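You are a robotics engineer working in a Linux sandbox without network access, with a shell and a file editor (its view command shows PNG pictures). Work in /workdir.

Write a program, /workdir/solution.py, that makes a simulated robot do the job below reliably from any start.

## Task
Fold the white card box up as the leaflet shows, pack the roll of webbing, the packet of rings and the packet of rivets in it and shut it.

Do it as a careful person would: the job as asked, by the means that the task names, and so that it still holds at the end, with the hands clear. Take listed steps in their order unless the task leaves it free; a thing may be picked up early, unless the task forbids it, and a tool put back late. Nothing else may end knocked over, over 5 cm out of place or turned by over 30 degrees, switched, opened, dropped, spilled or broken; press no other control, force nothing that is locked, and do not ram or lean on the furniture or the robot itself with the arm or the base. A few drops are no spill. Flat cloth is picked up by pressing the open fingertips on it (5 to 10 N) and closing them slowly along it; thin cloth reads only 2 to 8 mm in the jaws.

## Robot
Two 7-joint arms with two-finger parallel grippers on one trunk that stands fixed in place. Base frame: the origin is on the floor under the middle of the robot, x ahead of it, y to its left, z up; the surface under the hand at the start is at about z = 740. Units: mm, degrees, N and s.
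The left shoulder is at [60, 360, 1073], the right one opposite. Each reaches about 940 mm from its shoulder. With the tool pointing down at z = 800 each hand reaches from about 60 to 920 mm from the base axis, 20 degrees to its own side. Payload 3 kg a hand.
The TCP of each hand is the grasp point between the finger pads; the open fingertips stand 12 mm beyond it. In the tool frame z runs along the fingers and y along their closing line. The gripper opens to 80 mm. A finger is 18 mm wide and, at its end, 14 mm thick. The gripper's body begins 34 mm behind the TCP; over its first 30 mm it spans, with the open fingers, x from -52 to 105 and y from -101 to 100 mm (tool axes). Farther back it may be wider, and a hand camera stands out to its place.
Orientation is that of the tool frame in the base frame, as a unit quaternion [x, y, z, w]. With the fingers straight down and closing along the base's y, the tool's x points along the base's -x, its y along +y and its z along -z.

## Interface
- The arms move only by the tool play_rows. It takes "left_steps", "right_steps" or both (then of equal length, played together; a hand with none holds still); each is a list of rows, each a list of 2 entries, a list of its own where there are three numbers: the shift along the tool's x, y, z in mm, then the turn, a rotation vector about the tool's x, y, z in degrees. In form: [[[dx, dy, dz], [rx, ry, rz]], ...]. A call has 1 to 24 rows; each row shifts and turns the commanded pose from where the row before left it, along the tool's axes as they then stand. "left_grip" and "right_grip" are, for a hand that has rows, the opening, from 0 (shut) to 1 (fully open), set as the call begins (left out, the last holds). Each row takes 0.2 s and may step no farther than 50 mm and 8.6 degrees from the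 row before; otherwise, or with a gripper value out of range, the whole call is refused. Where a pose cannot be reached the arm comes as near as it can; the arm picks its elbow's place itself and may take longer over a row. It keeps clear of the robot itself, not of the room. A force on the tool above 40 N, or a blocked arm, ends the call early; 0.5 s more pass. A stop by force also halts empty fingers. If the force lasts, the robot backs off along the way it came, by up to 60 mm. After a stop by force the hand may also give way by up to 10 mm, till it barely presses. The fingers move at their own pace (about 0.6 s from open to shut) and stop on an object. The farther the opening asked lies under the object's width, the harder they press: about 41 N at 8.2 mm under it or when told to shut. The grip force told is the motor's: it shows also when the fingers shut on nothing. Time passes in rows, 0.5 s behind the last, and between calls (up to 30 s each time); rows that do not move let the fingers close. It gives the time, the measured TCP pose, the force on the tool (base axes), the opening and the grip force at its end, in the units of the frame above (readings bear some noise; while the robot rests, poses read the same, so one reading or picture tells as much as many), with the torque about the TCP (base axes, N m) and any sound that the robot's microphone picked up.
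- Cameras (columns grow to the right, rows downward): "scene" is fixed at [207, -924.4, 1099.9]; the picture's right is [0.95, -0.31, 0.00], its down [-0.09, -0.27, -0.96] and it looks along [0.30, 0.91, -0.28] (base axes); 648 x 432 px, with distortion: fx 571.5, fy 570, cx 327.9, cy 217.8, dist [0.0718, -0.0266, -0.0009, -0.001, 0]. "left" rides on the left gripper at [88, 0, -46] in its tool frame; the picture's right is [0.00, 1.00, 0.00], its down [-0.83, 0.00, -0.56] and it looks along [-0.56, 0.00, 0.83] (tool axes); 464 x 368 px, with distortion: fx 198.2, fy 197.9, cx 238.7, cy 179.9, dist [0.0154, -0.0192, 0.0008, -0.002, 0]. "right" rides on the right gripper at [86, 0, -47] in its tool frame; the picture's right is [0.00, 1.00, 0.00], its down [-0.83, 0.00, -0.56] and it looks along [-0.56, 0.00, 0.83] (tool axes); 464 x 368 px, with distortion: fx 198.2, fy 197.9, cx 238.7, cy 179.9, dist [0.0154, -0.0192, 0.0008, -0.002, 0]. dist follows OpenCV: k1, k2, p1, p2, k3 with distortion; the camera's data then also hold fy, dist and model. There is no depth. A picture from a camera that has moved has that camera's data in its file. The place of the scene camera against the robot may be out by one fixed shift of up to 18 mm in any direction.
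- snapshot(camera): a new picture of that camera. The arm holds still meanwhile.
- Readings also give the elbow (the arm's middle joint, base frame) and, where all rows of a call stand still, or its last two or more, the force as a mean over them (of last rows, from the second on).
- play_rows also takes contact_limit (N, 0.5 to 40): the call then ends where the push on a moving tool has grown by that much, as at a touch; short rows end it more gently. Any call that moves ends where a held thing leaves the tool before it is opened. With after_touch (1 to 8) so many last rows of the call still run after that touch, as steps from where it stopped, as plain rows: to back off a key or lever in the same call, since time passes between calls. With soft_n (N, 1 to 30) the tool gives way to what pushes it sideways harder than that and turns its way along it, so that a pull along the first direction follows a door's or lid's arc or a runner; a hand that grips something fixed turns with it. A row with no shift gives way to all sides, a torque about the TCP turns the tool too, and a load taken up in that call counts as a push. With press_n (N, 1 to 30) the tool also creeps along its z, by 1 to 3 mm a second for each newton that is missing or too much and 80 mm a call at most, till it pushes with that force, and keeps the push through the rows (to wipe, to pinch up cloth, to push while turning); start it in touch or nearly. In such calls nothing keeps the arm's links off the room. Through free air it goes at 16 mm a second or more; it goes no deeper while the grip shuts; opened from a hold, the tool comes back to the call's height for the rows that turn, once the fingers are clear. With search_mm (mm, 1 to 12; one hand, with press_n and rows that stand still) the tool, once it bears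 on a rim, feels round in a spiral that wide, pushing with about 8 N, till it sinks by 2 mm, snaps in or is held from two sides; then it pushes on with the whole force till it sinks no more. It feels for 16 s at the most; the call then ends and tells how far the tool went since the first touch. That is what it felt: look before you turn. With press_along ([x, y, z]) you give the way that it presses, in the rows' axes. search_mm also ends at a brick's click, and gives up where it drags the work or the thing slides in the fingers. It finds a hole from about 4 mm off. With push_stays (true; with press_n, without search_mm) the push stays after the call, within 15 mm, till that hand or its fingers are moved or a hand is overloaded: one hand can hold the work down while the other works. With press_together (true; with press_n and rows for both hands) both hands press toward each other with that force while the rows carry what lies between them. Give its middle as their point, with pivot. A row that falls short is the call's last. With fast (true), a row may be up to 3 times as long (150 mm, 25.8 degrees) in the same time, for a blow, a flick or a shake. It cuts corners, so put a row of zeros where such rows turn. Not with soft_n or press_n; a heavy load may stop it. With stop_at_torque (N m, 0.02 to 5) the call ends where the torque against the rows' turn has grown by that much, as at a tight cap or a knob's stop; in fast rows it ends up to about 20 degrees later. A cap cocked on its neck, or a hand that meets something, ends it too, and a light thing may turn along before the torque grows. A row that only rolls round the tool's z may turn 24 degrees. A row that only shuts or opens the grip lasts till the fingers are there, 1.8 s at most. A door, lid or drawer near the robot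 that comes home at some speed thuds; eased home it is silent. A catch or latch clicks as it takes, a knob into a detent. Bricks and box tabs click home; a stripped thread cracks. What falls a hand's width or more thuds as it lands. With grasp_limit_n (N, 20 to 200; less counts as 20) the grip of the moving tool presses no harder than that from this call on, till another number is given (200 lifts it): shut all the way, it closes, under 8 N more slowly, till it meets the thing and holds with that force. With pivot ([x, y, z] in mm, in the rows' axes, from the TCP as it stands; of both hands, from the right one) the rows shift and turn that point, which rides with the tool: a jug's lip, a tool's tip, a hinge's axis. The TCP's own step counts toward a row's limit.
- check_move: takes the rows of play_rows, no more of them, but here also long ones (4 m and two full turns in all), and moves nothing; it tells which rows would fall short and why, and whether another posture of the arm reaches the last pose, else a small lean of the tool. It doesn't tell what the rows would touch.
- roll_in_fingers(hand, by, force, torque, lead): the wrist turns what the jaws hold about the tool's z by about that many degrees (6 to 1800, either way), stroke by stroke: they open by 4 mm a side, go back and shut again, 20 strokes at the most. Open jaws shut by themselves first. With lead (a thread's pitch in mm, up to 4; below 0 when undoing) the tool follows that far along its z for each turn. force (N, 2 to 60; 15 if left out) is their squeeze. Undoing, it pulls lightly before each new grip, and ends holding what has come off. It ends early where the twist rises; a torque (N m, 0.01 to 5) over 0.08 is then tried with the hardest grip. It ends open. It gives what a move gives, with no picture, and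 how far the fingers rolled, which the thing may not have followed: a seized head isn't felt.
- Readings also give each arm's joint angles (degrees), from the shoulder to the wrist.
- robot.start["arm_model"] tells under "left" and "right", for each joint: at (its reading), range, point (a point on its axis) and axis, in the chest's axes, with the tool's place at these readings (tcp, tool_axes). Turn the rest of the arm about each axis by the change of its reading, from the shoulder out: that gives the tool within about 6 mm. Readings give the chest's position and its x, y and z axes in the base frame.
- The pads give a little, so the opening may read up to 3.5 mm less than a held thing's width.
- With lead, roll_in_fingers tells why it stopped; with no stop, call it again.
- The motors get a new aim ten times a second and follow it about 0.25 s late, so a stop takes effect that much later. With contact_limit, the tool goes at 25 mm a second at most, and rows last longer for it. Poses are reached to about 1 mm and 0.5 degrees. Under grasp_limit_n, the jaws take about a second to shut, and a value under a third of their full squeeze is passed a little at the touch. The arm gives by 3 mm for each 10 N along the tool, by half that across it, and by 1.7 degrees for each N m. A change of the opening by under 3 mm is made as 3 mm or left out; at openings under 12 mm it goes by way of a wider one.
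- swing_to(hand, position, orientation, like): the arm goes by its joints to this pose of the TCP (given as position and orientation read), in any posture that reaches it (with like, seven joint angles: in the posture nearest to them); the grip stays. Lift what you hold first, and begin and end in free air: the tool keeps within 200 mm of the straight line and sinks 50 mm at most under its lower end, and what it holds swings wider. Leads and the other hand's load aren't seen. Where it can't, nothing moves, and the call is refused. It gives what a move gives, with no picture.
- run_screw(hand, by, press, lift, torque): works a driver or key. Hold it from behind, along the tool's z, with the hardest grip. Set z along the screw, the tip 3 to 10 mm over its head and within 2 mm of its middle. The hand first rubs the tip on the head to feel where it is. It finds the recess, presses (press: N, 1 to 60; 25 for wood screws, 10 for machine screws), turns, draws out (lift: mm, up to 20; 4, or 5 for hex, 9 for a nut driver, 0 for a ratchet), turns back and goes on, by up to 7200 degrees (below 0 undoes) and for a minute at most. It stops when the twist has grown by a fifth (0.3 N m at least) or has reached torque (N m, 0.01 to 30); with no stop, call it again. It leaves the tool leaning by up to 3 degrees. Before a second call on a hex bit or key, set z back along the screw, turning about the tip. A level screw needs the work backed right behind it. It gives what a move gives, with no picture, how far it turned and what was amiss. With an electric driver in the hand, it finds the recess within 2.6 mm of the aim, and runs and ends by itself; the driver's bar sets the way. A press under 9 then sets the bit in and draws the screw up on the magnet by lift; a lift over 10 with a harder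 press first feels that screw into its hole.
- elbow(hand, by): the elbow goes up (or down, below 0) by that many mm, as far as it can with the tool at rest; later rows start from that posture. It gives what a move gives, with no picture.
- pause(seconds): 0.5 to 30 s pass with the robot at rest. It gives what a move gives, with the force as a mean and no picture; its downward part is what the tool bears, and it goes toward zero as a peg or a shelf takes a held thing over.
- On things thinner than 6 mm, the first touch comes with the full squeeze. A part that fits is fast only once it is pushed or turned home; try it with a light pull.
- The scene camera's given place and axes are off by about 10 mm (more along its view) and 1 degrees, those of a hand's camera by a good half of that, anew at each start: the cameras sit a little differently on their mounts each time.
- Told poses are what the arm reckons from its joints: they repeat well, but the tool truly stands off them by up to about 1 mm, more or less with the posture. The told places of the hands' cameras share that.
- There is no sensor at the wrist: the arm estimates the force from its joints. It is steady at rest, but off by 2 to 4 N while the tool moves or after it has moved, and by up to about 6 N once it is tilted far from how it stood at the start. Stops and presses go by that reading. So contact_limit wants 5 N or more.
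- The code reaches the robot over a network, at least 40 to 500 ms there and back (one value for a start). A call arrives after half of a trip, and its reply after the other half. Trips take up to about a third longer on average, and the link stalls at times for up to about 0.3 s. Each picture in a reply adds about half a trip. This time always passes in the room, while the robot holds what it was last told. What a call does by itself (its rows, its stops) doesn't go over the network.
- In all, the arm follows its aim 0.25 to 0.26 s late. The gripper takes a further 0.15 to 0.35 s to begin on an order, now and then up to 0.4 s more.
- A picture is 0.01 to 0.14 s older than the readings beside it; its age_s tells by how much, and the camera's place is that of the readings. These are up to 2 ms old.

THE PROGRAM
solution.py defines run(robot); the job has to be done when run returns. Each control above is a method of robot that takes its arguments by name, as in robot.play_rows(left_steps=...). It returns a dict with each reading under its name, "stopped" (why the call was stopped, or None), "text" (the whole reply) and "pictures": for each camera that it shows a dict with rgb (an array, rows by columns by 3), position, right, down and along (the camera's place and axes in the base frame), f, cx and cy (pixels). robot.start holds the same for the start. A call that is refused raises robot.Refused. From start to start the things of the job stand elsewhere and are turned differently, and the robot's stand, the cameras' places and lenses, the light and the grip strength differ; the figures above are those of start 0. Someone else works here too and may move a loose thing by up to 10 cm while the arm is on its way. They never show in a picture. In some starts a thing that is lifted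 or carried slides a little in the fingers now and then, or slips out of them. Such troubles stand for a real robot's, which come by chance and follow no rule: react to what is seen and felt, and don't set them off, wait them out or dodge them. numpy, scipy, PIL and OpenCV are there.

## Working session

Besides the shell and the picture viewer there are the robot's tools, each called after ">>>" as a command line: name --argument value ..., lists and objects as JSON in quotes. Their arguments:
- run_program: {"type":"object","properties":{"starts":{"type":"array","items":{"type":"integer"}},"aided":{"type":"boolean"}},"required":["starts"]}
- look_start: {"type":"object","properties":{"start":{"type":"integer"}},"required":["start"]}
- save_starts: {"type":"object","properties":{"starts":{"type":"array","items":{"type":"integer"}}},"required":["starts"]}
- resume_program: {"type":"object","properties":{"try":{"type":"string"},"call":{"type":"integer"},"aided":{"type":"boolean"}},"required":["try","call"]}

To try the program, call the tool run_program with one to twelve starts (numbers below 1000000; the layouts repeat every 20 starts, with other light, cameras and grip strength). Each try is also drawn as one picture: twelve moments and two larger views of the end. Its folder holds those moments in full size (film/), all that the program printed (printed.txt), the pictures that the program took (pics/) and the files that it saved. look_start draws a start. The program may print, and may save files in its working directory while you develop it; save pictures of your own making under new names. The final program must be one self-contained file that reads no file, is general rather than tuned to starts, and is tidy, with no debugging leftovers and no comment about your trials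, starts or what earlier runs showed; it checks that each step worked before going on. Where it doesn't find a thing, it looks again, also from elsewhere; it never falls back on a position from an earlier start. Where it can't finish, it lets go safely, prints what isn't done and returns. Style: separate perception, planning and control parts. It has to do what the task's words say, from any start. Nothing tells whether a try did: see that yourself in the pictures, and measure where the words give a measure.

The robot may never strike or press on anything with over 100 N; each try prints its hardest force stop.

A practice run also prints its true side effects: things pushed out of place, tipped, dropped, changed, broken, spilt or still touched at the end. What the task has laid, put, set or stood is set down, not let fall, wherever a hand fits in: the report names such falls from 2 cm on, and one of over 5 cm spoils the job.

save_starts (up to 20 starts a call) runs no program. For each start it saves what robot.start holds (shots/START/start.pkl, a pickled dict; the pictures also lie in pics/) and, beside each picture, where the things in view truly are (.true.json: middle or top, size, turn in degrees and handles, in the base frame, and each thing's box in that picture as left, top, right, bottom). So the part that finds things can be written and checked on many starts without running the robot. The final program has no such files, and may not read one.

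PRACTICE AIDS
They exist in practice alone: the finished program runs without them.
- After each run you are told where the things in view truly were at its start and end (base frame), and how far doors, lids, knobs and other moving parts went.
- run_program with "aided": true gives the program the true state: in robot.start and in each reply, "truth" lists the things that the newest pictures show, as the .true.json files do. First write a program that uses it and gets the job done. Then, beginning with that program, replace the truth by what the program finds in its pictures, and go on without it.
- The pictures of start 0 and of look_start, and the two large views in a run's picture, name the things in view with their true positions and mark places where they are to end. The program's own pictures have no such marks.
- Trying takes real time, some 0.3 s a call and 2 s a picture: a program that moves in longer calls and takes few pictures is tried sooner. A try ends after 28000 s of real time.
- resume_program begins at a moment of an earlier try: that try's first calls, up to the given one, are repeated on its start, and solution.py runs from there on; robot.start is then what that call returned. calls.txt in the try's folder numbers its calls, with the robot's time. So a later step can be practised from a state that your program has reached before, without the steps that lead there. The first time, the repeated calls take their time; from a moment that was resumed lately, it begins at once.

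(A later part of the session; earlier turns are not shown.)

```bash
cd /workdir; sed -n 330,560p src/d_plan.py; cat src/e_control.py
```

```text
    dwell: float = 0.0
    least: float = 0.0

    def swapped(self):
        """The mirror image of this fold, in which the hands change parts."""
        (x, y), hinge = self.holder.place, self.hinge
        return replace(self, hand=other(self.hand), hinge=Frame(hinge.x, -hinge.y, 360 - hinge.yaw),
                       holder=replace(self.holder, place=(x, -y), turn=360 - self.holder.turn),
                       bite_turn=-self.bite_turn, stroke_at=-self.stroke_at, stroke_lean=-self.stroke_lean)


def lateral_crease(sign, name, hinge, depth, holder_y, stroke_at, peak, dwell, least):
    """A panel on the far or near side; the hands lean apart so that the forearms pass each other."""
    far = sign == FAR
    holder = Prop((-42 * sign, holder_y), 180 if far else 360, (-16 * sign, 0), brace=(1.3 * sign, 0), edge=9,
                  elbow_drop=0 if far else 20)
    return Crease(part(sign, name), RIGHT if far else LEFT, Frame(sign * hinge[0], hinge[1], 360 if far else 180), depth,
                  holder, stroke_at=stroke_at, stroke_lean=-12, peak=peak, dwell=dwell, least=least)


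FAR_SIDE, NEAR_SIDE = (lateral_crease(sign, "side", (SIDE_HINGE, -12 * sign), 51.1, 30 * sign, -38, 166, 4, 81)
                       for sign in (FAR, NEAR))
FAR_WING = lateral_crease(FAR, "wing", (WING_HINGE, 242), 42.6, 263, -14, 169, 0, 86)
NEAR_WING = lateral_crease(NEAR, "wing", (WING_HINGE, 264), 42.6, 221, -10, 169, 0, 86)
FLAP = Crease("flap", LEFT, Frame(0, FLAP_HINGE, 90), TUCK_DEPTH, Prop((0, 165), 270), bite_turn=90, peak=148, least=72)
INNER_WALL = Crease("inner wall", RIGHT, Frame(0, -141, 270), 53.6, Prop((0, 121), 90, (0, 10), edge=9), bite_to=68)
BITE, BITE_GIVE, BITE_BELOW = 7.0, 1.2, 15.0


def bite_pose(crease, hinge, reach, z):
    """The shut fingers' back toward the hinge, with its lowest edge at this reach and height."""
    return hinge.pose([reach, 0, z], crease.bite_turn, (-3, 0), [0, -FINGER_THICKNESS * sin(crease.bite_turn), TIP[2]])


def plan_bite(crease, hinge):
    """Friction on its edge lifts the flat panel while the finger aims along an arc inside that edge."""
    radius, top = crease.depth - BITE, crease.bite_to
    arc = [bite_pose(crease, hinge, *(radius * heading(a) + 0.5 * heading(a - 90) + [-BITE_GIVE, CARD / 2]))
           for a in np.arange(3, top + 1, 3)]
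    clear = crease.depth * sin(top) + 8
    return arc, [bite_pose(crease, hinge, reach, clear) for reach in (crease.depth * cos(top) + 3, crease.depth + 8)]


def plan_stroke(crease, hinge, angle, peak):
    """The fingers' side gets behind the raised panel and lays it over.  Gives the way in, over and out."""
    def pose(reach, z, lean=0.0):
        aside = crease.stroke_lean * np.clip((z - 3) / 25, 0, 1)
        return hinge.pose([reach, crease.stroke_at, z], 0, (lean, aside), [-FINGER_WIDTH / 2, 0, TIP[2]])

    depth, first = crease.depth + 0.5, np.clip(angle - 15, 25, 70)

    def height(a):
        return max(3, CARD / 2 + depth * sin(a) - np.interp(a, [25, 50, 90], [19, 16, 11]))

    way_in = [pose(depth * cos(first) + 13, z) for z in (depth + 12, height(first))]
    over = [pose(depth * cos(first) + 3, height(first))]
    over += [pose((depth - 2) * cos(a) + CARD / 2 * sin(a), height(a)) for a in np.arange(first, 90, 5)]
    over += [pose(*((depth - 11) * heading(a) + CARD / 2 * heading(a - 90) + [0, CARD / 2]), min(8, (a - 90) / 4))
             for a in [*np.arange(90, peak, 5), peak, peak, peak]]
    return way_in, over, over[-3::-3][1:5] + [pose(depth / 2, depth + 10)]


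FRONT, BACK = -1, 1
EAR_HAND = {FRONT: RIGHT, BACK: LEFT}
EAR_HOLDER = {FRONT: Prop((0, 190), 90, (0, 12), edge=9), BACK: Prop((0, -165), 270, (0, -12), edge=9)}
EAR_PEAK, EAR_REST = 171.0, 84.0


def ear_name(sign, end):
    return part(sign, "front ear" if end == FRONT else "back ear")


def plan_ear(frame, sign, end):
    """One finger of the open hand sweeps the ear in and goes back with it as it springs.  Gives the way in and the sweep."""
    hinge = np.array([sign * (SIDE_HINGE + 1), end * EAR_HINGE])

    def pose(angle, z=6.5):
        def along(a):
            return np.array([-sign * sin(a), end * cos(a)])

        wrist = np.clip(angle, 0, 90)
        standoff = CARD / 2 + FINGER_WIDTH / 2 * cos(angle - wrist) + FINGER_THICKNESS / 2 * abs(sin(angle - wrist))
        finger = hinge + 40 * along(angle) + standoff * along(angle - 90)
        place = finger - (WIDE_OPEN + FINGER_THICKNESS) / 2 * along(wrist)
        return frame.pose([*place, z], 180 - 90 * end + sign * end * (wrist - 90))

    aside = frame.axes @ [16 * sign, 0, 0]
    way_in = [shifted(pose(-30, TRAVEL_HEIGHT), aside), shifted(pose(-30), aside), pose(-30)]
    sweep = [*np.arange(-20, 0, 10), *np.arange(0, 91, 7.5), *np.arange(100, EAR_PEAK, 8), *[EAR_PEAK] * 3,
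             *np.arange(EAR_PEAK - 10, 82, -8)]
    return way_in, [pose(a) for a in sweep] + [pose(82), pose(82, 80)]


FRONT_STATES = ((0, 0, 0), (0, 3, 10), (0, 5, 23), (0, 50, 5), (4, 3, 52), (8, 8, 35), (22, 9, 38), (45, 6, 35), (48, 10, 60),
                (52, 25, 72), (52, 40, 74), (90, 80, 100))


class FrontRoll:
    """Raising the front wall and rolling the inner wall over the ears.  Places are (out from the crease, height)."""
    GAP, LIFT, RELEASE = 56.0, 84.0, 50.0
    # The opening, how far inside the wall the inner pad stands, and its height.
    PINCH = ((46, 19, 46), (36, 19.5, 43), (27, 20, 40), (21, 19.6, 37), (16, 14.6, 33), (11, 9.6, 31), (5, 7.1, 29))

    def __init__(self, inner_hinge):
        self.frame = inner_hinge.carry(Frame(INNER_WALL.hinge.y - FRONT_HINGE))

    def pose(self, place, gap, thickness=0.0):
        return self.frame.pose([place[0], 0, place[1]], -90, point=[0, gap / 2 + thickness, TIP[2]])

    @staticmethod
    def on_inner_wall(front, total, along):
        """A point on its outer face when the front wall and the inner wall stand at these angles to the table."""
        rim = front + np.interp(total - front, [0, 45, 65, 115, 140], [0, 10, 16, 18, 28])
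        return (WALL_DEPTH * heading(front) + RIM_DEPTH * heading(rim) + along * heading(total)
                + CARD / 2 * heading(total - 90) + [0, CARD / 2])

    def by_outer_pad(self, place, gap=WIDE_OPEN, lean=0.0):
        return self.frame.pose([place[0], 0, place[1]], -90, (lean, 0), [0, -gap / 2, TIP[2]])

    def held(self, front):
        """The fingers on both faces of the inner wall, when the front wall stands at this angle."""
        lean = front / 4
        out, z = (WALL_DEPTH + RIM_DEPTH - 0.3) * heading(front + 1.5) + 19 * heading(90 + lean)
        return self.frame.pose([out, 0, z + CARD / 2], -90, (-lean, 0))

    def reaching(self, front):
        """The outer pad lifts the inner wall by its edge, so far that shutting the fingers stands it up."""
        edge = WALL_DEPTH + RIM_DEPTH + INNER_DEPTH
        places = ((edge + 8, 110), (edge + 8, 8), (edge - 3, 8), (96, 21), (85, 31))
        return [self.by_outer_pad(place, self.GAP) for place in places] + [self.held(front)]

    def lifting(self, start, end):
        return [self.held(front) for front in np.linspace(start, end, int(abs(end - start) / 3) + 2)]

    def rolling(self):
        """The inner finger's back lays the inner wall over; the other finger stays outside the front wall."""
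        by_back = [(75, 120), (75, 72)] + [self.on_inner_wall(front, total, 37)
                                           for front, total in ((41, 108), (52, 128), (61, 148), (68, 166), (73, 180))]
        return ([self.pose(place, self.GAP, FINGER_THICKNESS) for place in by_back]
                + [self.pose(self.on_inner_wall(front, total, 24), self.GAP) for front, total in ((77, 195), (82, 210))])

    def catching(self):
        """For walls that have sprung back half way: the outer finger stands them up, the inner one stays over them."""
        return [self.by_outer_pad(place, lean=15) for place in ((48, 110), (48, 36), (30, 36), (14, 43), (3, 49))]

    def straddling(self):
        """For a wall that stands but has not latched."""
        return [self.pose((-22, z), self.GAP) for z in (110, 68, 46)]

    def pinching(self, caught=False):
        """Poses and openings that bring the two walls together."""
        closing = [(self.by_outer_pad((3, z), gap, lean), gap)
                   for gap, z, lean in ((70, 50, 15), (60, 50, 15), (52, 50, 15), (46, 50, 11), (41, 49, 4), (34, 45, 0))]
        pinch = [(self.pose((-inside, z), max(gap, 8.5)), gap) for gap, inside, z in self.PINCH]
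        return closing + pinch[2:] if caught else pinch

    def astride(self, depth, lean=0.0):
        """The fingers on both sides of the double wall, and the palm aimed `depth` under its rim."""
        return pressing(RIGHT, self.frame.pose([-4.5, 0, 58], -90, (-lean, 0), PALM), depth)

    def centre(self, lag):
        """Give in to the wall's sideways push, which only adds to the friction on the pads."""
        off = (lag @ self.frame.axes)[0]
        self.frame = self.frame.carry(Frame(0.7 * off if abs(off) > 1 else 0.0))


UPRIGHT, TIPPED_REST = 90.0, 39.0
ROCKER_STATES = [dict(zip(ROCKER, (tilt, back))) for back in range(0, 60, 3) for tilt in {0, back}]


def front_grip(frame, tilt, height=26.0):
    """The fingers astride the double front wall, with the tray tipped up this far."""
    along = BACK_HINGE - FRONT_HINGE - 4
    place = along * heading(180 - tilt) + (height - CARD / 2) * heading(90 - tilt) + [BACK_HINGE, CARD / 2]
    return frame.pose([0, *place], 180, (0, tilt))


def tipping(frame, start, end):
    return [front_grip(frame, tilt) for tilt in np.linspace(start, end, int(abs(end - start) / 2) + 2)]


LID_STATES = ((0, 0), (6, 0), (12, 0), (18, 1), (24, 3), (30, 8), (40, 18), (47, 30), (50, 42), (56, 52), (68, 62), (80, 72), (87, 82))
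RIM_HOLDER = Prop((0, -88), 270, (0, -35), gap=76, edge=5, level=50.5, depth=5.5)


class LidWay:
    """One hand lifts the lid by its flap, gets behind it and lays it over; the other tucks the flap in."""
    LIFT = 57.0
    # Back wall, lid, how far from the lid's crease the finger bears, and the finger's lean.
    RAISING = ((50, 32, 140, 30), (55, 38, 100, 30), (72, 38, 90, 20), (88, 38, 89, 12), (91, 45, 89, 12), (91, 52, 89, 12))

    def __init__(self, box):
        self.frame = box.frame
        self.angles = [box.angle(name) for name in LID_CREASES]
        self.slope = bearing(self.on_lid(*self.angles, LID_DEPTH) - [BACK_HINGE, CARD / 2])

    @staticmethod
    def on_lid(back, lid, along, out=0.0):
        total = back + lid
        return WALL_DEPTH * heading(back) + along * heading(total) + out * heading(total - 90) + [BACK_HINGE, CARD / 2]

    def flap_grip(self, angle, reach=17.0):
        direction = 88 + 0.85 * angle
        return self.frame.pose([0, *(self.on_lid(angle, 0, LID_DEPTH) + reach * heading(direction))], 180, (0, 90 - direction))

    def finger(self, place, lean):
        return self.frame.pose([0, *place], 90, (0, lean), TIP - [FINGER_WIDTH / 2, 0, 0])

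    def pushing(self, back, lid, along, lean=12):
        heel = FINGER_WIDTH * max(0, sin(back + lid + lean - 180))
        return self.finger(self.on_lid(back, lid, along, CARD / 2 + heel), lean)

    def raising(self):
        """From behind the lid as it stands, till it leans over the box."""
        def under_edge(back, lid, along=LID_DEPTH):
            return self.finger(self.on_lid(back, lid, along) - 20 * heading(60), 30)

        now = min(self.slope, 45)
        way = [under_edge(now - 2, 0, 190), under_edge(now - 2, 0, 172), under_edge(now + 1, 0, 160)]
        way += [under_edge(back, lid) for back, lid in ((22, 4), (32, 12), (40, 22)) if back + lid > now + 8]
        return way + [self.pushing(*stage) for stage in self.RAISING]

    def lowering(self, start, end):
        return [self.pushing(90, lid, 89) for lid in np.linspace(start, end, 6)[1:]]

    def tucking(self, y):
        """The leading edges of the open fingertips, a little over the rim."""
        return self.frame.pose([0, y, 70], 270, (0, -30), TIP - [FINGER_WIDTH / 2, 0, 0])


# ======================================================================================
# Control
# ======================================================================================

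class Stopped(Trouble):
    """A move ended early; `rest` holds, for each hand, the poses that it did not reach."""

    def __init__(self, reason, rest):
        super().__init__(reason)
        self.rest = rest


class Rig:
    """The two arms and their cameras, in the work frame."""

    def __init__(self, robot):
        self.robot = robot
        self.reply = robot.start
        self.mirror = 1
        self.mounts = {hand: np.zeros(7) for hand in HANDS}
        self.aim = {hand: np.r_[0, 0, 0, 180.0, 0, 0] for hand in HANDS}
        self.bearing_down = {}
        self.inexact = set()
        self.clicks = 0
        self.headroom = TRAVEL_HEIGHT
        self._lose_aim(HANDS)

    # ---- readings

    def arm(self, hand):
        return hand if self.mirror > 0 else other(hand)

    @property
    def flip(self):
        return np.diag([1.0, self.mirror, 1.0])

    def reading(self, hand, name):
        return self.reply[f"{self.arm(hand)}_{name}"]

    def measured(self, hand):
        place = self.flip @ self.reading(hand, "position") - [0, 0, TABLE_Z]
        axes = self.flip @ Rotation.from_quat(self.reading(hand, "orientation")).as_matrix() @ self.flip
        back = -axes[:, 2]
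        slant = np.hypot(*back[:2])
        lean = back[:2] / max(slant, 1e-9) * np.degrees(np.arctan2(slant, back[2]))
        turn = bearing(rotation([-lean[1], lean[0], 0]).T @ axes[:, 0])
        return np.r_[place, self.aim[hand][3] + wrap(turn - self.aim[hand][3]), lean]

    def lag(self, hand):
        """How far the hand stands off its aim: the arm is a spring, so this tells what it meets."""
        return (self.measured(hand) - self.aim[hand])[:3]

    def load(self, hand):
        return self.reading(hand, "wrist_force")[2]

    def gap(self, hand):
        return self.reading(hand, "finger_gap")

    def holds_something(self, hand):
        return self.gap(hand) > 10 and self.reading(hand, "gripper_force") > 10

    def lowest_tip(self, hand):
        pose = self.measured(hand)
        return min(tool_point(pose, np.array([x, y, 12.0]))[2] for x in (-9, 9) for y in (-14, 14))

    def look(self, hand):
        arm = self.arm(hand)
        picture = self._ask(self.robot.snapshot, camera=arm)["pictures"][arm]
        return View(picture, self.measured(hand), self.gap(hand), self.mirror, self.mounts[arm])

    def mirror_frame(self):
        self.mirror = -self.mirror
        self.aim = {hand: self.aim[other(hand)] * [1, -1, 1, -1, 1, -1] + [0, 0, 0, 360, 0, 0] for hand in HANDS}
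        self.inexact = {other(hand) for hand in self.inexact}

    # ---- moving

    def _lose_aim(self, hands):
        self.inexact |= set(hands)
        for hand in hands:
            self.aim[hand] = self.measured(hand)

    def _ask(self, method, **arguments):
        try:
            reply = method(**arguments)
        except self.robot.Refused as refusal:
            raise Trouble(f"refused: {refusal}") from refusal
        self.clicks += sum(line.count("click") for line in reply["text"].splitlines() if "heard" in line)
        return reply

    def _call(self, method, **arguments):
        self.reply = self._ask(method, **arguments)

    def wait(self, seconds):
        if seconds:
            self._call(self.robot.pause, seconds=seconds)

    def _swing(self, hand, like):
        pose = self.aim[hand]
        self._call(self.robot.swing_to, hand=self.arm(hand), like=[float(angle) for angle in like],
                   position=(self.flip @ pose[:3] + [0, 0, TABLE_Z]).tolist(),
                   orientation=Rotation.from_matrix(self.flip @ attitude(pose) @ self.flip).as_quat().tolist())
        self.inexact.discard(hand)

    def fix_aim(self, hand):
        """Rows are relative; after a stop, tell the arm its pose outright so that both agree on it."""
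        if hand in self.inexact:
            self._swing(hand, self.reading(hand, "joint angles"))

    def straighten(self, hand):
        """An elbow that has wandered sideways would bring the forearms together: stand it upright again."""
        for _ in range(3):
            joints = self.reading(hand, "joint angles")
            self._swing(hand, [0, joints[1], 0, joints[3], 0, joints[5], 0])
            if abs(self.reading(hand, "joint angles")[4]) < 8:
                break

    def spread_elbow(self, hand, drop):
        """Swing the elbow out and down, which turns the forearm away from the other hand."""
        joints = np.array(self.reading(hand, "joint angles"))
        self._swing(hand, joints + (20 - joints[2]) * np.array([-1, 0, 1, 0, 0, 0, 0]))
        self._call(self.robot.elbow, hand=self.arm(hand), by=-drop)
        self._swing(hand, self.reading(hand, "joint angles"))

    def _rows(self, start, poses):
        rows = []
        for pose in poses:
            axes = attitude(start)
            turn = Rotation.from_matrix(self.flip @ axes.T @ attitude(pose) @ self.flip).as_rotvec(degrees=True)
            rows.append([(self.flip @ axes.T @ (pose - start)[:3]).tolist(), turn.tolist()])
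            start = pose
        return rows

    def play(self, ways, gaps=None, mm=40.0, degrees=8.3, **options):
        """Take the hands through their poses together; raises Stopped where that ends early."""
        dense = densify([[self.aim[hand], *way] for hand, way in ways.items()], mm, degrees)
        dense = densify([[self.aim[hand], *(uncramped(hand, pose) for pose in way)] for hand, way in zip(ways, dense)], 48, 8.9)
        ways = dict(zip(ways, dense))
        for first in range(0, dense.shape[1], 24):
            arguments = dict(options)
            for hand, way in ways.items():
                arguments[self.arm(hand) + "_steps"] = self._rows(self.aim[hand], way[first:first + 24])
                if (gaps or {}).get(hand) is not None:
                    arguments[self.arm(hand) + "_grip"] = float(np.clip(gaps[hand] / WIDE_OPEN, 0, 1))
            self._call(self.robot.play_rows, **arguments)
            for hand, way in ways.items():
                self.aim[hand] = way[first:first + 24][-1]
            short = re.search(r".*short by.*", self.reply["text"])
            if self.reply["stopped"] or short:
                reason = str(self.reply["stopped"] or short.group())
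                self._lose_aim(HANDS if self.reply["stopped"] else ways)
                row = re.search(r"row (\d+)", reason)
                done = first + (int(row.group(1)) - 1 if row else 0)
                raise Stopped(reason, {hand: way[done:] for hand, way in ways.items()})

    def move(self, hand, way, gap=None, **options):
        self.play({hand: way}, {hand: gap}, **options)

    def grip(self, hand, gap, rows=5, **options):
        self.move(hand, [self.aim[hand]] * rows, gap, **options)

    @contextmanager
    def pinching(self, hand, name, force, opening, thickness=CARD):
        """Hold a wall by its faces, and let go of it whatever happens."""
        try:
            self.work(hand, [self.aim[hand]] * 6, 0, grasp_limit_n=force)
            if not -2 < self.gap(hand) - thickness < 3.2:
                raise Trouble(f"the fingers missed the {name}")
            yield
        finally:
            self.grip(hand, opening, grasp_limit_n=200)

    def work(self, hand, way, gap=None, **options):
        """A move in touch with the card.  A jolt, or card that shifts in the jaws, slackens both arms: press anew and go on."""
        holder, jolts = other(hand), 0.0
        while True:
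            try:
                if jolts and holder in self.bearing_down:
                    self.move(holder, [self.bearing_down[holder]], mm=2)
                return self.move(hand, way, gap, **options)
            except Stopped as stop:
                way = stop.rest.get(hand, way)
                jolts += 0.4 if "left the tool" in str(stop) else 1
                if jolts >= 3:
                    raise

    def touch(self, hand, way, force, gap=None):
        """Move gently till something is met; tells whether it was."""
        try:
            self.move(hand, way, gap, mm=3, contact_limit=force)
        except Stopped:
            return True
        return False

    def skim(self, hand, pose_at, floor, height):
        """Bring the fingertips down to this height over the floor, as measured.  Gives the aim that it took."""
        aim = height
        for _ in range(6):
            self.work(hand, [pose_at(aim)], mm=0.5)
            excess = self.lowest_tip(hand) - floor - height
            if excess < 0.1:
                break
            aim -= min(0.6, excess + 0.2)
        return aim

    def travel(self, hand, goal, gap=None, height=0.0):
        """Up, across and down to a pose."""
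        height = max(height, self.headroom)
        if hand in self.inexact:
            self.move(hand, [at_height(self.aim[hand], max(height, self.aim[hand][2]))])
            self.fix_aim(hand)
        start = self.aim[hand]
        if gap is not None or not np.allclose(start, goal, atol=0.01):
            self.move(hand, [at_height(start, max(height, start[2])), at_height(goal, max(height, goal[2])), goal], gap)

    def bear_down(self, hand, prop, frame):
        """Press the fingertips on the card and leave them there."""
        if prop.elbow_drop:
            self.travel(hand, at_height(prop.over(frame, 0), TRAVEL_HEIGHT), prop.gap)
            self.spread_elbow(hand, prop.elbow_drop)
        self.travel(hand, prop.over(frame, 6), prop.gap)
        self.bearing_down[hand] = prop.aim(hand, frame)
        self.work(hand, [prop.over(frame, 0.5), self.bearing_down[hand]], mm=2)
        if not 0.25 * prop.depth < self.lag(hand)[2] < prop.depth + 5:
            raise Trouble("the fingers do not bear on the card")

    def let_up(self, hand):
        """Back out along the fingers."""
        self.bearing_down.pop(hand, None)
        return shifted(self.aim[hand], -14 * attitude(self.aim[hand])[:, 2])

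    def lift_off(self, hand):
        """Back out and rise.  A hand that leans toward the robot stands up on the way, or the arm would fold into itself."""
        clear = self.let_up(hand)
        if self.aim[hand][2] < TRAVEL_HEIGHT - 1:
            top = at_height(clear, max(TRAVEL_HEIGHT, clear[2]))
            self.work(hand, [clear, leant(top, [max(0, -top[4]), 0])])

    def unfold(self, hand):
        """Free an arm that has come too near the robot's body."""
        self.move(hand, [leant(self.aim[hand], 12 * unit(self.aim[hand][:2] - SHOULDER[hand]))])
```

```bash
cd /workdir; sed -n 1,340p src/f_job.py
```

```text
# ======================================================================================
# The job
# ======================================================================================

def succeeds(what, action):
    try:
        action()
    except Trouble as trouble:
        print(f"{what}: {trouble}")
        return False
    return True


class Job:
    def __init__(self, robot):
        self.rig = Rig(robot)
        self.box = None
        self.site = None
        self.stations = {}
        self.doubted = None
        self.is_shut = False
        self.places = {}
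        self.packed = set()

    def persist(self, what, done, act, recover, tries=4):
        """Act, draw back and look, till the looks tell that it is done."""
        for _ in range(tries):
            if done():
                return
            if not succeeds(what, act) or not done():
                if not any(succeeds(what, recover) for _ in range(3)):
                    break
        if not done():
            raise GiveUp(f"no success in {what}")

    # ---- looking

    def survey_views(self, x):
        rig = self.rig
        goals = {hand: Frame().pose([x, 300 * outward(hand), 380], 180, (12, 0)) for hand in HANDS}
        rig.play({hand: [at_height(rig.aim[hand], max(rig.aim[hand][2], 300)), goals[hand]] for hand in HANDS},
                 {hand: WIDE_OPEN for hand in HANDS})
        return [rig.look(hand) for hand in HANDS]

    def survey(self):
        """Find the blank, learn how the cameras sit from views all round it, and map the table."""
        rig = self.rig
        for hand in HANDS:
            rig.fix_aim(hand)
            rig.mounts[hand][:] = 0
        views = []
        for x in SURVEY_XS:
            views += self.survey_views(x)
            box = find_box(views) if len(views) > 2 else None
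            if box:
                break
        else:
            raise Trouble("the flat box is not to be seen")
        if abs(box.frame.yaw) > 90:
            rig.mirror_frame()
            for view in views:
                view.mirror()
            box = Box(Frame(box.frame.x, -box.frame.y, wrap(180 - box.frame.yaw)))

        middle = np.clip(box.frame.to_work([0, 70]), [400, -120], [600, 120])
        for hand in HANDS:
            rig.move(other(hand), [Frame().pose([450, -460 * outward(hand), 330], 180)])
            for turn in (90, 0) if hand == LEFT else (270, 360):
                ahead = np.array([cos(turn), sin(turn)]) * (0 if turn % 180 == 0 else 50)
                rig.move(hand, [view_pose(middle + ahead, turn, 290)])
                views.append(rig.look(hand))
            rig.move(hand, [Frame().pose([450, 460 * outward(hand), 330], 180)])
        box, agreed = fit_box(views, box, mounts=list(rig.mounts.values()), reaches=(12, 7, 3, 2))
        if agreed < 0.6:
            raise Trouble("the pictures of the flat box disagree")
        self.box = box
        self.note_goods(views)
        self.site = Site(views, box, list(self.places.values()))
        self.stations = choose_stations(self.site)

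    def find_work(self):
        self.persist("finding the flat box", lambda: self.site is not None, self.survey, lambda: None, tries=3)

    def note_goods(self, views):
        for goods in GOODS:
            seen = [s for s in (find_goods(view, goods) for view in views) if s]
            if seen:
                self.places[goods] = min(seen, key=lambda s: s.misfit)

    def search(self, goods):
        """Look into the box and over the table for a thing whose place is not known."""
        if goods not in self.places:
            self.note_goods([self.view_from_above(0, CLOSE_VIEW_HEIGHT)])
        for x in SURVEY_XS:
            if goods not in self.places:
                self.stand_back()
                self.note_goods(self.survey_views(x))
        if goods not in self.places:
            raise Trouble(f"the {goods.name} is not to be seen")

    def rest(self, hand):
        rig = self.rig
        if hand in rig.inexact or not np.allclose(rig.aim[hand], rest_pose(hand)):
            try:
                rig.lift_off(hand)
                rig.travel(hand, rest_pose(hand))
            except Stopped as stop:
                if "robot's body" in str(stop):
                    rig.unfold(hand)
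                raise
            rig.straighten(hand)

    def stand_back(self):
        for hand in sorted(HANDS, key=lambda hand: -self.rig.aim[hand][0]):
            self.rest(hand)

    def withdraw(self):
        """Leave with the hands clear of the work."""
        if self.stations:
            any(succeeds("drawing the hands back", self.stand_back) for _ in range(3))

    def view_from_above(self, y, height=VIEW_HEIGHT):
        rig, frame = self.rig, self.box.frame
        place = frame.to_work([-10, y])
        hand = LEFT if place[1] > 0 else RIGHT
        self.stand_back()
        rig.travel(hand, view_pose(np.minimum(place, [620, 1e3]), 180 + frame.yaw, height), height=height)
        return rig.look(hand)

    def inspect(self, y=0.0, unknowns=()):
        """See where the box lies and how the given creases stand; if need be from elsewhere."""
        for shift, height in ((0, VIEW_HEIGHT), (110, VIEW_HEIGHT + 70), (-110, VIEW_HEIGHT + 70)):
            view = self.view_from_above(y + shift, height)
            box = track_box(view, self.box, unknowns)
            if box:
                self.box = box
                return self.note_goods([view])
        raise Trouble("the box is not to be seen")

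    def inspect_crease(self, crease, guesses):
        """Seen from its hinge's side, a panel raised a little looks like a flat one: then look from beyond its edge."""
        self.inspect(np.clip(crease.hinge.y, -20, 230), [guesses])
        if sum(map(self.box.angle, guesses[0].keys() & {crease.name, *FRONT_CREASES})) < 45:
            x, y = self.box.frame.carry(crease.hinge).to_work([crease.depth + 80, 0])
            self.stand_back()
            pose = view_pose([np.clip(x, 230, 760), y], turn_for(crease.hand, 0 if x > 560 else 180), VIEW_HEIGHT)
            self.rig.travel(crease.hand, pose, height=VIEW_HEIGHT)
            self.box = track_box(self.rig.look(crease.hand), self.box, [guesses]) or self.box
            note('second look', {k: round(self.box.angle(k)) for k in guesses[0]})

    def confirm_box(self, hand):
        """Make sure that nobody has moved the box.  A doubt that the next look from above does not bear out is dropped."""
        frame, doubted, self.doubted = self.box.frame, self.doubted, None
        if doubted is None or frame.distance(doubted) > 4:
            seen, agreed = fit_box([self.rig.look(hand)], self.box, self.box.loose, reaches=(6, 3))
            note('approach', round(agreed, 2), seen.frame.origin - frame.origin, round(seen.frame.yaw - frame.yaw, 1))
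            if agreed < (0.2 if self.rig.holds_something(hand) else 0.35) or frame.distance(seen.frame) > 5:
                self.doubted = frame
                raise Trouble("the box seems to have moved")

    def approach(self, hand, pose, gap):
        self.stand_back()
        self.rig.travel(hand, at_height(pose, max(pose[2], TRAVEL_HEIGHT)), gap)
        self.confirm_box(hand)

    def hold(self, hand, prop):
        self.approach(hand, prop.over(self.box.frame, 0), prop.gap)
        self.rig.bear_down(hand, prop, self.box.frame)

    # ---- the goods

    def obstacles(self, goods):
        """What stands up from the table beside this thing."""
        raised = [corners for corners in self.box.slabs().values() if corners[..., 2].max() > 10]
        return raised + [sighting.corners() for neighbour, sighting in self.places.items() if neighbour is not goods]

    def pick(self, goods):
        """Look closely, take the thing across its width and make sure of it.  Gives the hand and the sighting."""
        rig = self.rig
        self.search(goods)
        sighting = self.places.pop(goods)
        self.packed.discard(goods)
        hand = hand_for(sighting.frame)
        self.rest(other(hand))
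        for _ in range(3):
            turn, opening = plan_grasp(self.site, hand, sighting, self.obstacles(goods))
            rig.travel(hand, Frame().pose(np.r_[sighting.frame.origin[:2], TRAVEL_HEIGHT], turn), WIDE_OPEN)
            before, sighting = sighting, find_goods(rig.look(hand), goods)
            if sighting is None:
                raise Trouble(f"the {goods.name} is no longer there")
            if sighting.frame.distance(before.frame) < 15:
                break
        if not sighting.goods.round:
            turn += wrap(sighting.frame.yaw - turn, 180)
        floor = CARD if within_walls(self.box, sighting.frame.origin) else 0.0

        def pose(z):
            return Frame().pose(np.r_[sighting.frame.origin[:2], floor + z], turn)

        rig.move(hand, [pose(TRAVEL_HEIGHT - 30)], opening)
        rig.move(hand, [pose(max(WALL_TOP if floor else 0, sighting.goods.height) + 12)])
        tilt = abs(attitude(uncramped(hand, pose(0)))[2, 1])
        if rig.touch(hand, [pose(max(grasp_height(sighting.goods), 3 + tilt * (opening / 2 + FINGER_THICKNESS)))], 12):
            raise Trouble(f"the fingers came down on something beside the {goods.name}")
        rig.grip(hand, 0, rows=6)
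        note('picked', goods.name, rig.gap(hand), sighting.goods.width, sighting.frame, round(sighting.misfit, 1))
        if abs(rig.gap(hand) + 1 - sighting.goods.width) > 5:
            rig.grip(hand, opening)
            raise Trouble(f"the fingers missed the {goods.name}")
        return hand, sighting

    def let_go(self, hand, goods):
        """Open the fingers.  The roll's soft rim may cling to one, so the hand rises a little and looks."""
        rig, pose, width = self.rig, self.rig.aim[hand], self.rig.gap(hand)
        if not goods.round:
            return rig.grip(hand, width + 11)
        for turn in (15, -15, 30, -30):
            rig.grip(hand, WIDE_OPEN)
            before = rig.look(hand)
            rig.move(hand, [shifted(pose, [0, 0, 16])], mm=8)
            if not rides_along(goods, before, rig.look(hand)):
                return
            rig.move(hand, [pose, pose + [0, 0, 0, turn, 0, 0]], mm=4)
            rig.grip(hand, width + 2)
        raise GiveUp(f"the {goods.name} clings to a finger")

    def set_down(self, hand, goods, goal):
        """Lower the thing till it bears, wherever it now sits in the fingers, and let go."""
        self.rig.move(hand, [shifted(goal, [0, 0, 13])], mm=15)
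        self.rig.touch(hand, [shifted(goal, [0, 0, -1.5])], 7)
        self.let_go(hand, goods)

    def transfer(self, goods, choose_goal, before_lowering=None):
        """Carry a thing to a pose.  If that goes wrong while it is still held, it is put back."""
        rig = self.rig
        hand, sighting = self.pick(goods)
        start, goal = rig.aim[hand], choose_goal(hand, sighting)
        if within_walls(self.box, start) and within_walls(self.box, goal) and abs(goal[3] - start[3]) < 25:
            way = [shifted(pose, [0, 0, 26]) for pose in (start, goal)]
        else:
            way = plan_carry(self.site, start, goal, self.obstacles(goods), sighting.goods.radius)
        try:
            rig.move(hand, way, mm=20)
            if abs(rig.gap(hand) + 1 - sighting.goods.width) > 5:
                raise Trouble(f"the {goods.name} has slipped out")
            if before_lowering:
                before_lowering(hand)
            self.set_down(hand, goods, goal)
        except Trouble:
            if rig.holds_something(hand):
                rig.travel(hand, shifted(start, [0, 0, 20]))
                self.set_down(hand, goods, start)
            raise
        rig.lift_off(hand)
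        self.note_goods([rig.look(hand)])

    def park(self, goods, ground):
        def spot(hand, sighting):
            place = choose_parking(self.site, sighting, ground, self.obstacles(goods))
            return Frame().pose(place + [0, 0, grasp_height(sighting.goods)], self.rig.aim[hand][3])

        self.transfer(goods, spot)

    def clear_ground(self, frames, more=()):
        ground = needed_ground(frames, self.stations.values()) + list(more)

        def aside(goods):
            sighting = self.places.get(goods)
            return goods in self.packed or (sighting is not None and not in_the_way(self.site, sighting, ground))

        def look_again(goods):
            self.stand_back()
            self.search(goods)

        for goods in GOODS:
            self.persist(f"moving the {goods.name} aside", lambda: aside(goods),
                         lambda: self.park(goods, ground), lambda: look_again(goods))

    def is_packed(self, goods):
        """It has to lie well in the box, and to have been set down there rather than lost from the fingers."""
        return goods in self.packed and goods in self.places and well_packed(self.box, self.places[goods])

    def pack(self, goods):
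        def berth(hand, sighting):
            return self.box.frame.pose(goods.berth.origin + [0, 0, CARD + grasp_height(sighting.goods)], 180)

        def put_in():
            self.transfer(goods, berth, self.confirm_box)
            self.packed.add(goods)

        self.persist(f"packing the {goods.name}", lambda: self.is_packed(goods), put_in, self.inspect, tries=8)

    def check_packing(self):
        """A last look into the box before the lid hides what is in it."""
        self.places.clear()
        for goods in GOODS:
            self.search(goods)
            self.pack(goods)

    # ---- the blank

    def push(self, goal):
        rig, push = self.rig, Push(self.box.frame, goal)
        self.clear_ground(push.places(), [push.fingers()])
        self.approach(push.hand, push.pose(-10, 0), WIDE_OPEN)
        rig.travel(push.hand, push.pose(-10, 6))
        z = rig.skim(push.hand, lambda height: push.pose(-10, height), 0.0, 1.4)
        self.box = Box(push.places()[-1])
        rig.move(push.hand, [push.pose(np.linalg.norm(push.shift), z)], mm=6)
        rig.move(push.hand, [push.pose(np.linalg.norm(push.shift) - 5, z + 8)])

    def draw_in_blank(self):
        goal = choose_first_place(self.site, self.box.frame)
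        note('first place', goal)
        self.persist("pushing the flat box within reach", lambda: self.box.frame.distance(goal) < 18,
                     lambda: self.push(goal), lambda: self.inspect(60), tries=6)
        self.clear_ground([self.box.frame])

    @contextmanager
    def holding_tray(self):
        """Take the tray by its front wall, however far it is tipped up, and back out along the fingers afterwards."""
        rig, frame, tilt = self.rig, self.box.frame, self.box.angle("base")
        rig.headroom = TIPPED_HEADROOM
        self.approach(LEFT, front_grip(frame, tilt, 125), 44)
        try:
            rig.move(LEFT, [front_grip(frame, tilt)], mm=14)
            with rig.pinching(LEFT, "front wall", 25, 44, DOUBLE_WALL):
                fine('tray held')
                yield
        finally:
            fine('tray free')
            rig.move(LEFT, [shifted(rig.aim[LEFT], -60 * attitude(rig.aim[LEFT])[:, 2])], mm=12)

    def slide(self, place):
        """Slide the box to a place by its near side wall or, while it lies on its back, by its front wall."""
        rig = self.rig
        frames = plan_slide(self.site, self.box.frame, place)
        self.clear_ground(frames)
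```

```bash
cd /workdir; sed -n 340,630p src/f_job.py; cat src/g_run.py; cat dev/d5.py dev/build.sh dev/d1.py
```

```text
        self.clear_ground(frames)
        if "base" in self.box.loose:
            hand, grips, holding = LEFT, [front_grip(frame, self.box.angle("base")) for frame in frames], self.holding_tray()
        else:
            hand = hand_for(Frame(y=frames[0].y + frames[-1].y))
            grips, holding = [wall_grip(hand, frame) for frame in frames], rig.pinching(hand, "side wall", 20, 44)
            self.approach(hand, grips[0], 44)
            rig.travel(hand, grips[0])
        with holding:
            self.box = replace(self.box, frame=place)
            rig.move(hand, [shifted(grip, [0, 0, 1.5]) for grip in grips] + grips[-1:], mm=8, degrees=2)

    def settle(self, place):
        def placed():
            frame = self.box.frame
            return frame.distance(place) < 15 and abs(frame.yaw - place.yaw) < 4

        self.persist("sliding the box into place", placed, lambda: self.slide(place), self.inspect)
        self.clear_ground([self.box.frame])

    # ---- folding

    def take_stand(self, crease, pose, gap):
        """One hand holds the card, the other comes to a pose; the one that the other's forearm passes over goes first."""
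        if crease.holder.elbow_drop:
            self.approach(crease.hand, pose, gap)
            self.rig.travel(crease.hand, pose, gap)
            self.rig.bear_down(other(crease.hand), crease.holder, self.box.frame)
        else:
            self.hold(other(crease.hand), crease.holder)
            self.rig.travel(crease.hand, pose, gap)

    def bite(self, crease, angle):
        """Feel for the flat panel's top and edge, and lift it by that edge.  Gives its hinge as felt."""
        rig, hand, depth = self.rig, crease.hand, crease.depth
        above = 8 + depth * sin(max(angle, 0))
        hinge = self.box.frame.carry(crease.hinge)

        def pose(reach, z):
            return bite_pose(crease, hinge, reach, z)

        self.take_stand(crease, pose(depth - 18, above), 0)
        rig.work(hand, [pose(depth - 18, 0.3)], mm=2)
        hinge = replace(hinge, z=rig.lowest_tip(hand) - CARD + 0.2)
        if abs(hinge.z) > 2.2:
            raise Trouble(f"the {crease.name} does not lie where it was seen")
        rig.move(hand, [pose(depth - 18, above), pose(depth + 4, above), pose(depth + 4, 2.4)], mm=10)
        z = rig.skim(hand, lambda height: pose(depth + 3, height), hinge.z, 0.9)
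        rig.work(hand, [pose(depth - BITE, (z + 0.8) / 2)], mm=1.5)
        resisted = (rig.lag(hand) @ hinge.axes)[0]
        note(f'bite {crease.name} dz {hinge.z:.2f} z {z:.1f} then {rig.lowest_tip(hand) - hinge.z:.1f} resisted {resisted:.1f}')
        if not 1.5 < resisted < BITE + 3:
            raise Trouble(f"the fingers did not meet the edge of the {crease.name}")
        hinge = hinge.carry(Frame(resisted - BITE + BITE_GIVE))
        arc, away = plan_bite(crease, hinge)
        rig.move(hand, arc)
        left = rig.lag(hand) @ hinge.axes @ [cos(crease.bite_to), 0, sin(crease.bite_to)]
        note(f'   left {left:.1f}')
        rig.work(hand, away, mm=10)
        if left < 1.5:
            raise Trouble(f"the {crease.name} slipped off the finger")
        return hinge

    def stroke(self, crease, peak):
        rig, hand, angle = self.rig, crease.hand, self.box.angle(crease.name)
        hinge = self.bite(crease, angle) if angle < BITE_BELOW else self.box.frame.carry(crease.hinge)
        way_in, over, way_out = plan_stroke(crease, hinge, angle, peak)
        if angle >= BITE_BELOW:
            self.take_stand(crease, way_in[0], 0)
        rig.move(hand, way_in)
        rig.work(hand, over)
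        peek('peak')
        rig.wait(crease.dwell)
        rig.work(hand, way_out)

    def fold(self, crease):
        name, least = crease.name, crease.least
        peaks = []

        def act():
            angle = self.box.angle(name)
            peak = min(peaks[-1] + least + 2 - angle, 172) if peaks and angle > least - 15 else crease.peak
            self.stroke(crease, peak)
            peaks.append(peak)

        ears = family([name])[1:]
        guesses = [{name: a, **{ear: min(0, 150 - 2 * a) for ear in ears}} for a in range(0, 104, 3)]
        self.persist(f"folding the {name}", lambda: self.box.angle(name) >= least, act,
                     lambda: self.inspect_crease(crease, guesses))

    def fold_first_side(self):
        self.fold(first_crease(self.box.frame))

    def sweep_ear(self, sign, end):
        rig, hand = self.rig, EAR_HAND[end]
        self.hold(other(hand), EAR_HOLDER[end])
        way_in, sweep = plan_ear(self.box.frame, sign, end)
        rig.travel(hand, way_in[0], WIDE_OPEN)
        rig.move(hand, way_in[1:])
        rig.work(hand, sweep, mm=25)

    def fold_ear(self, sign, end):
        name = ear_name(sign, end)
        unknowns = [[{part(sign, "side"): a} for a in range(66, 94, 3)], [{name: a} for a in range(-32, 112, 4)]]
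        self.persist(f"turning the {name} in", lambda: self.box.angle(name) >= EAR_REST,
                     lambda: self.sweep_ear(sign, end), lambda: self.inspect(0, unknowns))

    def pinch_walls(self, roll):
        """With the palm lightly on the rim, bring the tabs over their slots by the lightest pinch that does it."""
        rig = self.rig
        for pinch in (8, 7, 6, 5):
            rig.work(RIGHT, [rig.aim[RIGHT]] * 3, 15)
            rig.work(RIGHT, [roll.astride(0)], mm=4)
            rig.work(RIGHT, [roll.astride(2), *[roll.astride(4)] * 8], pinch)
            fine(f'pinch {pinch}')
            roll.centre(rig.lag(RIGHT))
            if rig.gap(RIGHT) < DOUBLE_WALL + 0.2:
                break
        return pinch

    def press_rim(self, roll, pinch):
        """The palm presses the tabs home.  The pads that guide the walls also brake them, so the jaws ease and shut by turns."""
        rig, depth = self.rig, 9.0
        rig.work(RIGHT, [roll.astride(depth)], mm=1)
        for force in (24, 27, 29, 31):
            while rig.load(RIGHT) < force and depth < 20 and not self.latched():
                depth += np.clip((force - rig.load(RIGHT)) / 2.8, 0.6, 2)
                rig.work(RIGHT, [roll.astride(depth)], mm=0.7)
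            fine('latch pre')
            rig.work(RIGHT, [roll.astride(depth, 1.5)] * 6 + [roll.astride(depth + 1, 1.5)] * 6, pinch + 3.1)
            fine('latch open')
            if self.latched():
                break
            rig.work(RIGHT, [roll.astride(depth)] * 6, pinch)
            fine('latch shut')
        rig.work(RIGHT, [roll.astride(3)], mm=3)

    def latched(self):
        return self.rig.clicks >= 2

    def latch(self, roll, caught):
        for pose, gap in roll.pinching(caught):
            self.rig.work(RIGHT, [(self.rig.aim[RIGHT] + pose) / 2, pose, pose], gap)
        fine('pinched')
        if not DOUBLE_WALL - 2 < self.rig.gap(RIGHT) < 2.5 * DOUBLE_WALL:
            raise Trouble("the walls are not between the fingers")
        for _ in range(3):
            self.press_rim(roll, self.pinch_walls(roll))
            if self.latched():
                return
        raise Trouble("the tabs do not click home")

    def front_stands(self):
        return self.box.angle("front wall") > 80 and self.box.angle("rim") > 35

    def follow(self, way, gap):
        """Come down beside the front wall, then work it."""
        self.rig.move(RIGHT, way[:1], gap)
        self.rig.move(RIGHT, way[1:2])
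        self.rig.work(RIGHT, way[2:], mm=4)

    def raise_front(self, roll):
        """The front wall's crease is the stiffest: bend it first, holding the inner wall as a handle."""
        rig, start = self.rig, max(0.0, self.box.angle("front wall"))
        self.follow(roll.reaching(start), roll.GAP)
        fine('reached')
        with rig.pinching(RIGHT, "inner wall", 35, roll.GAP):
            fine('held')
            rig.work(RIGHT, roll.lifting(start, roll.LIFT))
            fine('lifted')
            rig.wait(4)
            rig.work(RIGHT, roll.lifting(roll.LIFT, roll.RELEASE))
            fine('back')
        rig.move(RIGHT, [shifted(rig.aim[RIGHT], [0, 0, 55])], mm=12)
        fine('free')

    def roll_front(self):
        """Go on from however far the front wall and the inner wall are raised."""
        rig, raised = self.rig, sum(map(self.box.angle, FRONT_CREASES))
        caught = raised > 145 and not self.front_stands()
        if raised < BITE_BELOW:
            roll = FrontRoll(self.bite(INNER_WALL, raised))
        else:
            roll = FrontRoll(self.box.frame.carry(INNER_WALL.hinge))
            self.take_stand(INNER_WALL, roll.rolling()[0], roll.GAP)
        if self.front_stands():
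            self.follow(roll.straddling(), roll.GAP)
        elif caught:
            self.follow(roll.catching(), WIDE_OPEN)
        else:
            if self.box.angle("front wall") < 28:
                self.raise_front(roll)
            self.follow(roll.rolling(), roll.GAP)
        fine('rolled')
        if not self.front_stands():
            rig.clicks = 0
        try:
            self.latch(roll, caught)
        finally:
            rig.work(RIGHT, [rig.aim[RIGHT]] * 5, WIDE_OPEN)

    def fold_front(self):
        guesses = [dict(zip(FRONT_CREASES, angles)) for angles in FRONT_STATES]
        self.persist("locking the front wall", lambda: self.front_stands() and self.latched(),
                     self.roll_front, lambda: self.inspect_crease(INNER_WALL, guesses))
        self.box = self.box.bent({**guesses[-1], FAR_SIDE.name: 89, NEAR_SIDE.name: 89})

    def inspect_rocker(self):
        self.inspect(110, [ROCKER_STATES])

    def raise_back_wall(self):
        """Bend its crease with the tray as the lever: the lid stays on the table, which then backs the wings and the flap."""
        def tip_up():
            with self.holding_tray():
                self.rig.work(LEFT, tipping(self.box.frame, self.box.angle("base"), UPRIGHT))
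                fine('upright')
                self.rig.wait(8)
                self.rig.work(LEFT, tipping(self.box.frame, UPRIGHT, TIPPED_REST))

        self.persist("raising the back wall", lambda: self.box.angle("base") > 28, tip_up, self.inspect_rocker)

    def set_tray_down(self):
        """This lifts the lid.  Handling has worked the inner wall up a little, so the palm seats it again."""
        def tip_back():
            rig, frame = self.rig, self.box.frame
            with self.holding_tray():
                rig.work(LEFT, tipping(frame, self.box.angle("base"), 0))
                fine('down')
                seat = front_grip(frame, 0, 24)
                rig.work(LEFT, [seat] * 4, 12)
                for depth in (4, 7, 9, 11):
                    rig.work(LEFT, [pressing(LEFT, seat, depth)], mm=1)
                    fine(f'seat {depth}')
                rig.work(LEFT, [seat], mm=3)

        self.persist("setting the tray down", lambda: self.box.loose == ["back wall"], tip_back, self.inspect_rocker)

    def lid_angle(self):
        return sum(map(self.box.angle, LID_CREASES))

    def lay_lid_over(self, way):
        """One hand holds the box by its rim while the other brings the lid over; then it steers the flap in."""
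        rig = self.rig
        rig.bear_down(RIGHT, RIM_HOLDER, self.box.frame)
        raising = way.raising()
        rig.travel(LEFT, raising[0], 0, LID_HEADROOM)
        rig.work(LEFT, raising[1:], mm=7)
        peek('raised')
        rig.work(RIGHT, [rig.let_up(RIGHT), way.tucking(-108)], mm=8)
        rig.work(LEFT, way.lowering(52, 72))
        peek('72')
        rig.work(RIGHT, [way.tucking(-71.5)], mm=4)
        peek('pushed')
        rig.work(LEFT, way.lowering(72, 78.5))
        peek('tucked')
        rig.move(RIGHT, [way.tucking(-125)], mm=10)

    def close_lid(self):
        rig, way = self.rig, LidWay(self.box)
        self.stand_back()
        try:
            if self.lid_angle() < 165:
                self.lay_lid_over(way)
            else:
                rig.travel(LEFT, way.pushing(90, 78.5, 89), 0)
            for pose in way.lowering(78.5, 93):
                rig.work(LEFT, [pose])
                if rig.lag(LEFT)[2] > 5:
                    raise Trouble("something keeps the lid from going down")
            peek('down')
            rig.wait(20)
            rig.move(LEFT, [shifted(rig.aim[LEFT], [0, 0, 30])], mm=4)
        finally:
            rig.headroom = LID_HEADROOM

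    def inspect_lid(self):
        self.inspect(60, [[dict(zip(LID_CREASES, angles)) for angles in LID_STATES]])

    def check_shut(self):
        """A lid that looks shut from high up is looked at again from close by."""
        shut = fit_shut(self.view_from_above(0), self.box)
        self.is_shut = bool(shut and fit_shut(self.view_from_above(0, CLOSE_VIEW_HEIGHT), shut))
        peek('lid seen')
        if not self.is_shut:
            self.inspect_lid()

    def shut(self):
        self.persist("shutting the lid", lambda: self.is_shut, self.close_lid, self.check_shut)


def steps(job):
    """The job in order.  Before each step the box is brought to the place for that work, unless it lies there."""
    def at(station, action, *arguments):
        return lambda: (job.settle(job.stations[station]), action(*arguments))

    return [
        ("finding the box", job.find_work),
        ("drawing the box within reach", job.draw_in_blank),
        ("folding the near side", job.fold_first_side),
        ("folding the far side", at(FAR_TRAY_WORK, job.fold, FAR_SIDE)),
        *((f"turning the {ear_name(sign, end)} in", at(station, job.fold_ear, sign, end))
          for sign, station in ((FAR, FAR_TRAY_WORK), (NEAR, NEAR_WORK)) for end in (FRONT, BACK)),
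        ("locking the front wall", at(NEAR_WORK, job.fold_front)),
        ("raising the back wall", at(NEAR_WORK, job.raise_back_wall)),
        ("folding the far wing", at(FAR_WING_WORK, job.fold, FAR_WING)),
        ("folding the near wing", at(NEAR_WORK, job.fold, NEAR_WING)),
        ("folding the flap", at(NEAR_WORK, job.fold, FLAP)),
        ("setting the tray down", job.set_tray_down),
        *((f"packing the {goods.name}", at(NEAR_WORK, job.pack, goods)) for goods in GOODS),
        ("checking the packing", job.check_packing),
        ("shutting the lid", at(NEAR_WORK, job.shut)),
    ]


def run(robot):
    job = Job(robot)
    plan = steps(job)
    for number, (_, action) in enumerate(plan):
        try:
            action()
        except (GiveUp, Trouble) as failure:
            print(f"Gave up: {failure}.  Not done: {', '.join(name for name, _ in plan[number:])}.")
            break
    else:
        print("The box is folded, packed and shut.")
    job.withdraw()
PEEK=0
def run(robot):
    j=begin(robot); plan=steps(j)
    for name,action in plan[globals().get('FIRST',0):globals().get('LAST',14)]:
        note('==',name)
        try: action()
        except (GiveUp,Trouble) as e: say('END',name,type(e).__name__,e); break
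    else: say('DONE')
#!/bin/bash
# build.sh [driver.py [checkpoint.pkl [first step]]]
cd /workdir; cat src/[a-g]_*.py > solution.py
if [ -n "$1" ]; then cat dev/harness.py dev/dl.py >> solution.py
 if [ -n "$2" ]; then python3 - "$2" >> solution.py <<'P'
import sys,pickle,zlib,base64,re
c=pickle.load(open(sys.argv[1],'rb')); c['n']=int(re.findall(r'c(\d+)\.pkl',sys.argv[1])[0])
print('STATE=',base64.b64encode(zlib.compress(pickle.dumps(c))))
P
 fi
 [ -n "$3" ] && echo "FIRST=$3" >> solution.py
 cat dev/$1 >> solution.py
else grep -v -E '^ *(note|peek|fine)\(' solution.py > s.tmp; mv s.tmp solution.py
fi
python3 -m py_compile solution.py
PEEK=0
def run(robot):
    j=begin(robot); plan=steps(j)
    for name,action in plan[globals().get('FIRST',0):]:
        note('==',name); t=time.time()
        try: action()
        except (GiveUp,Trouble) as e: say('END',name,type(e).__name__,e); break
        if name.startswith('finding'): checkpoint(j); f=j.box.frame; note('found',np.array([f.x,f.y,f.yaw]),[(w.x,w.y,w.yaw) for w in j.stations.values()],'mirror',j.rig.mirror)
    else: say('DONE')
    j.withdraw()
```

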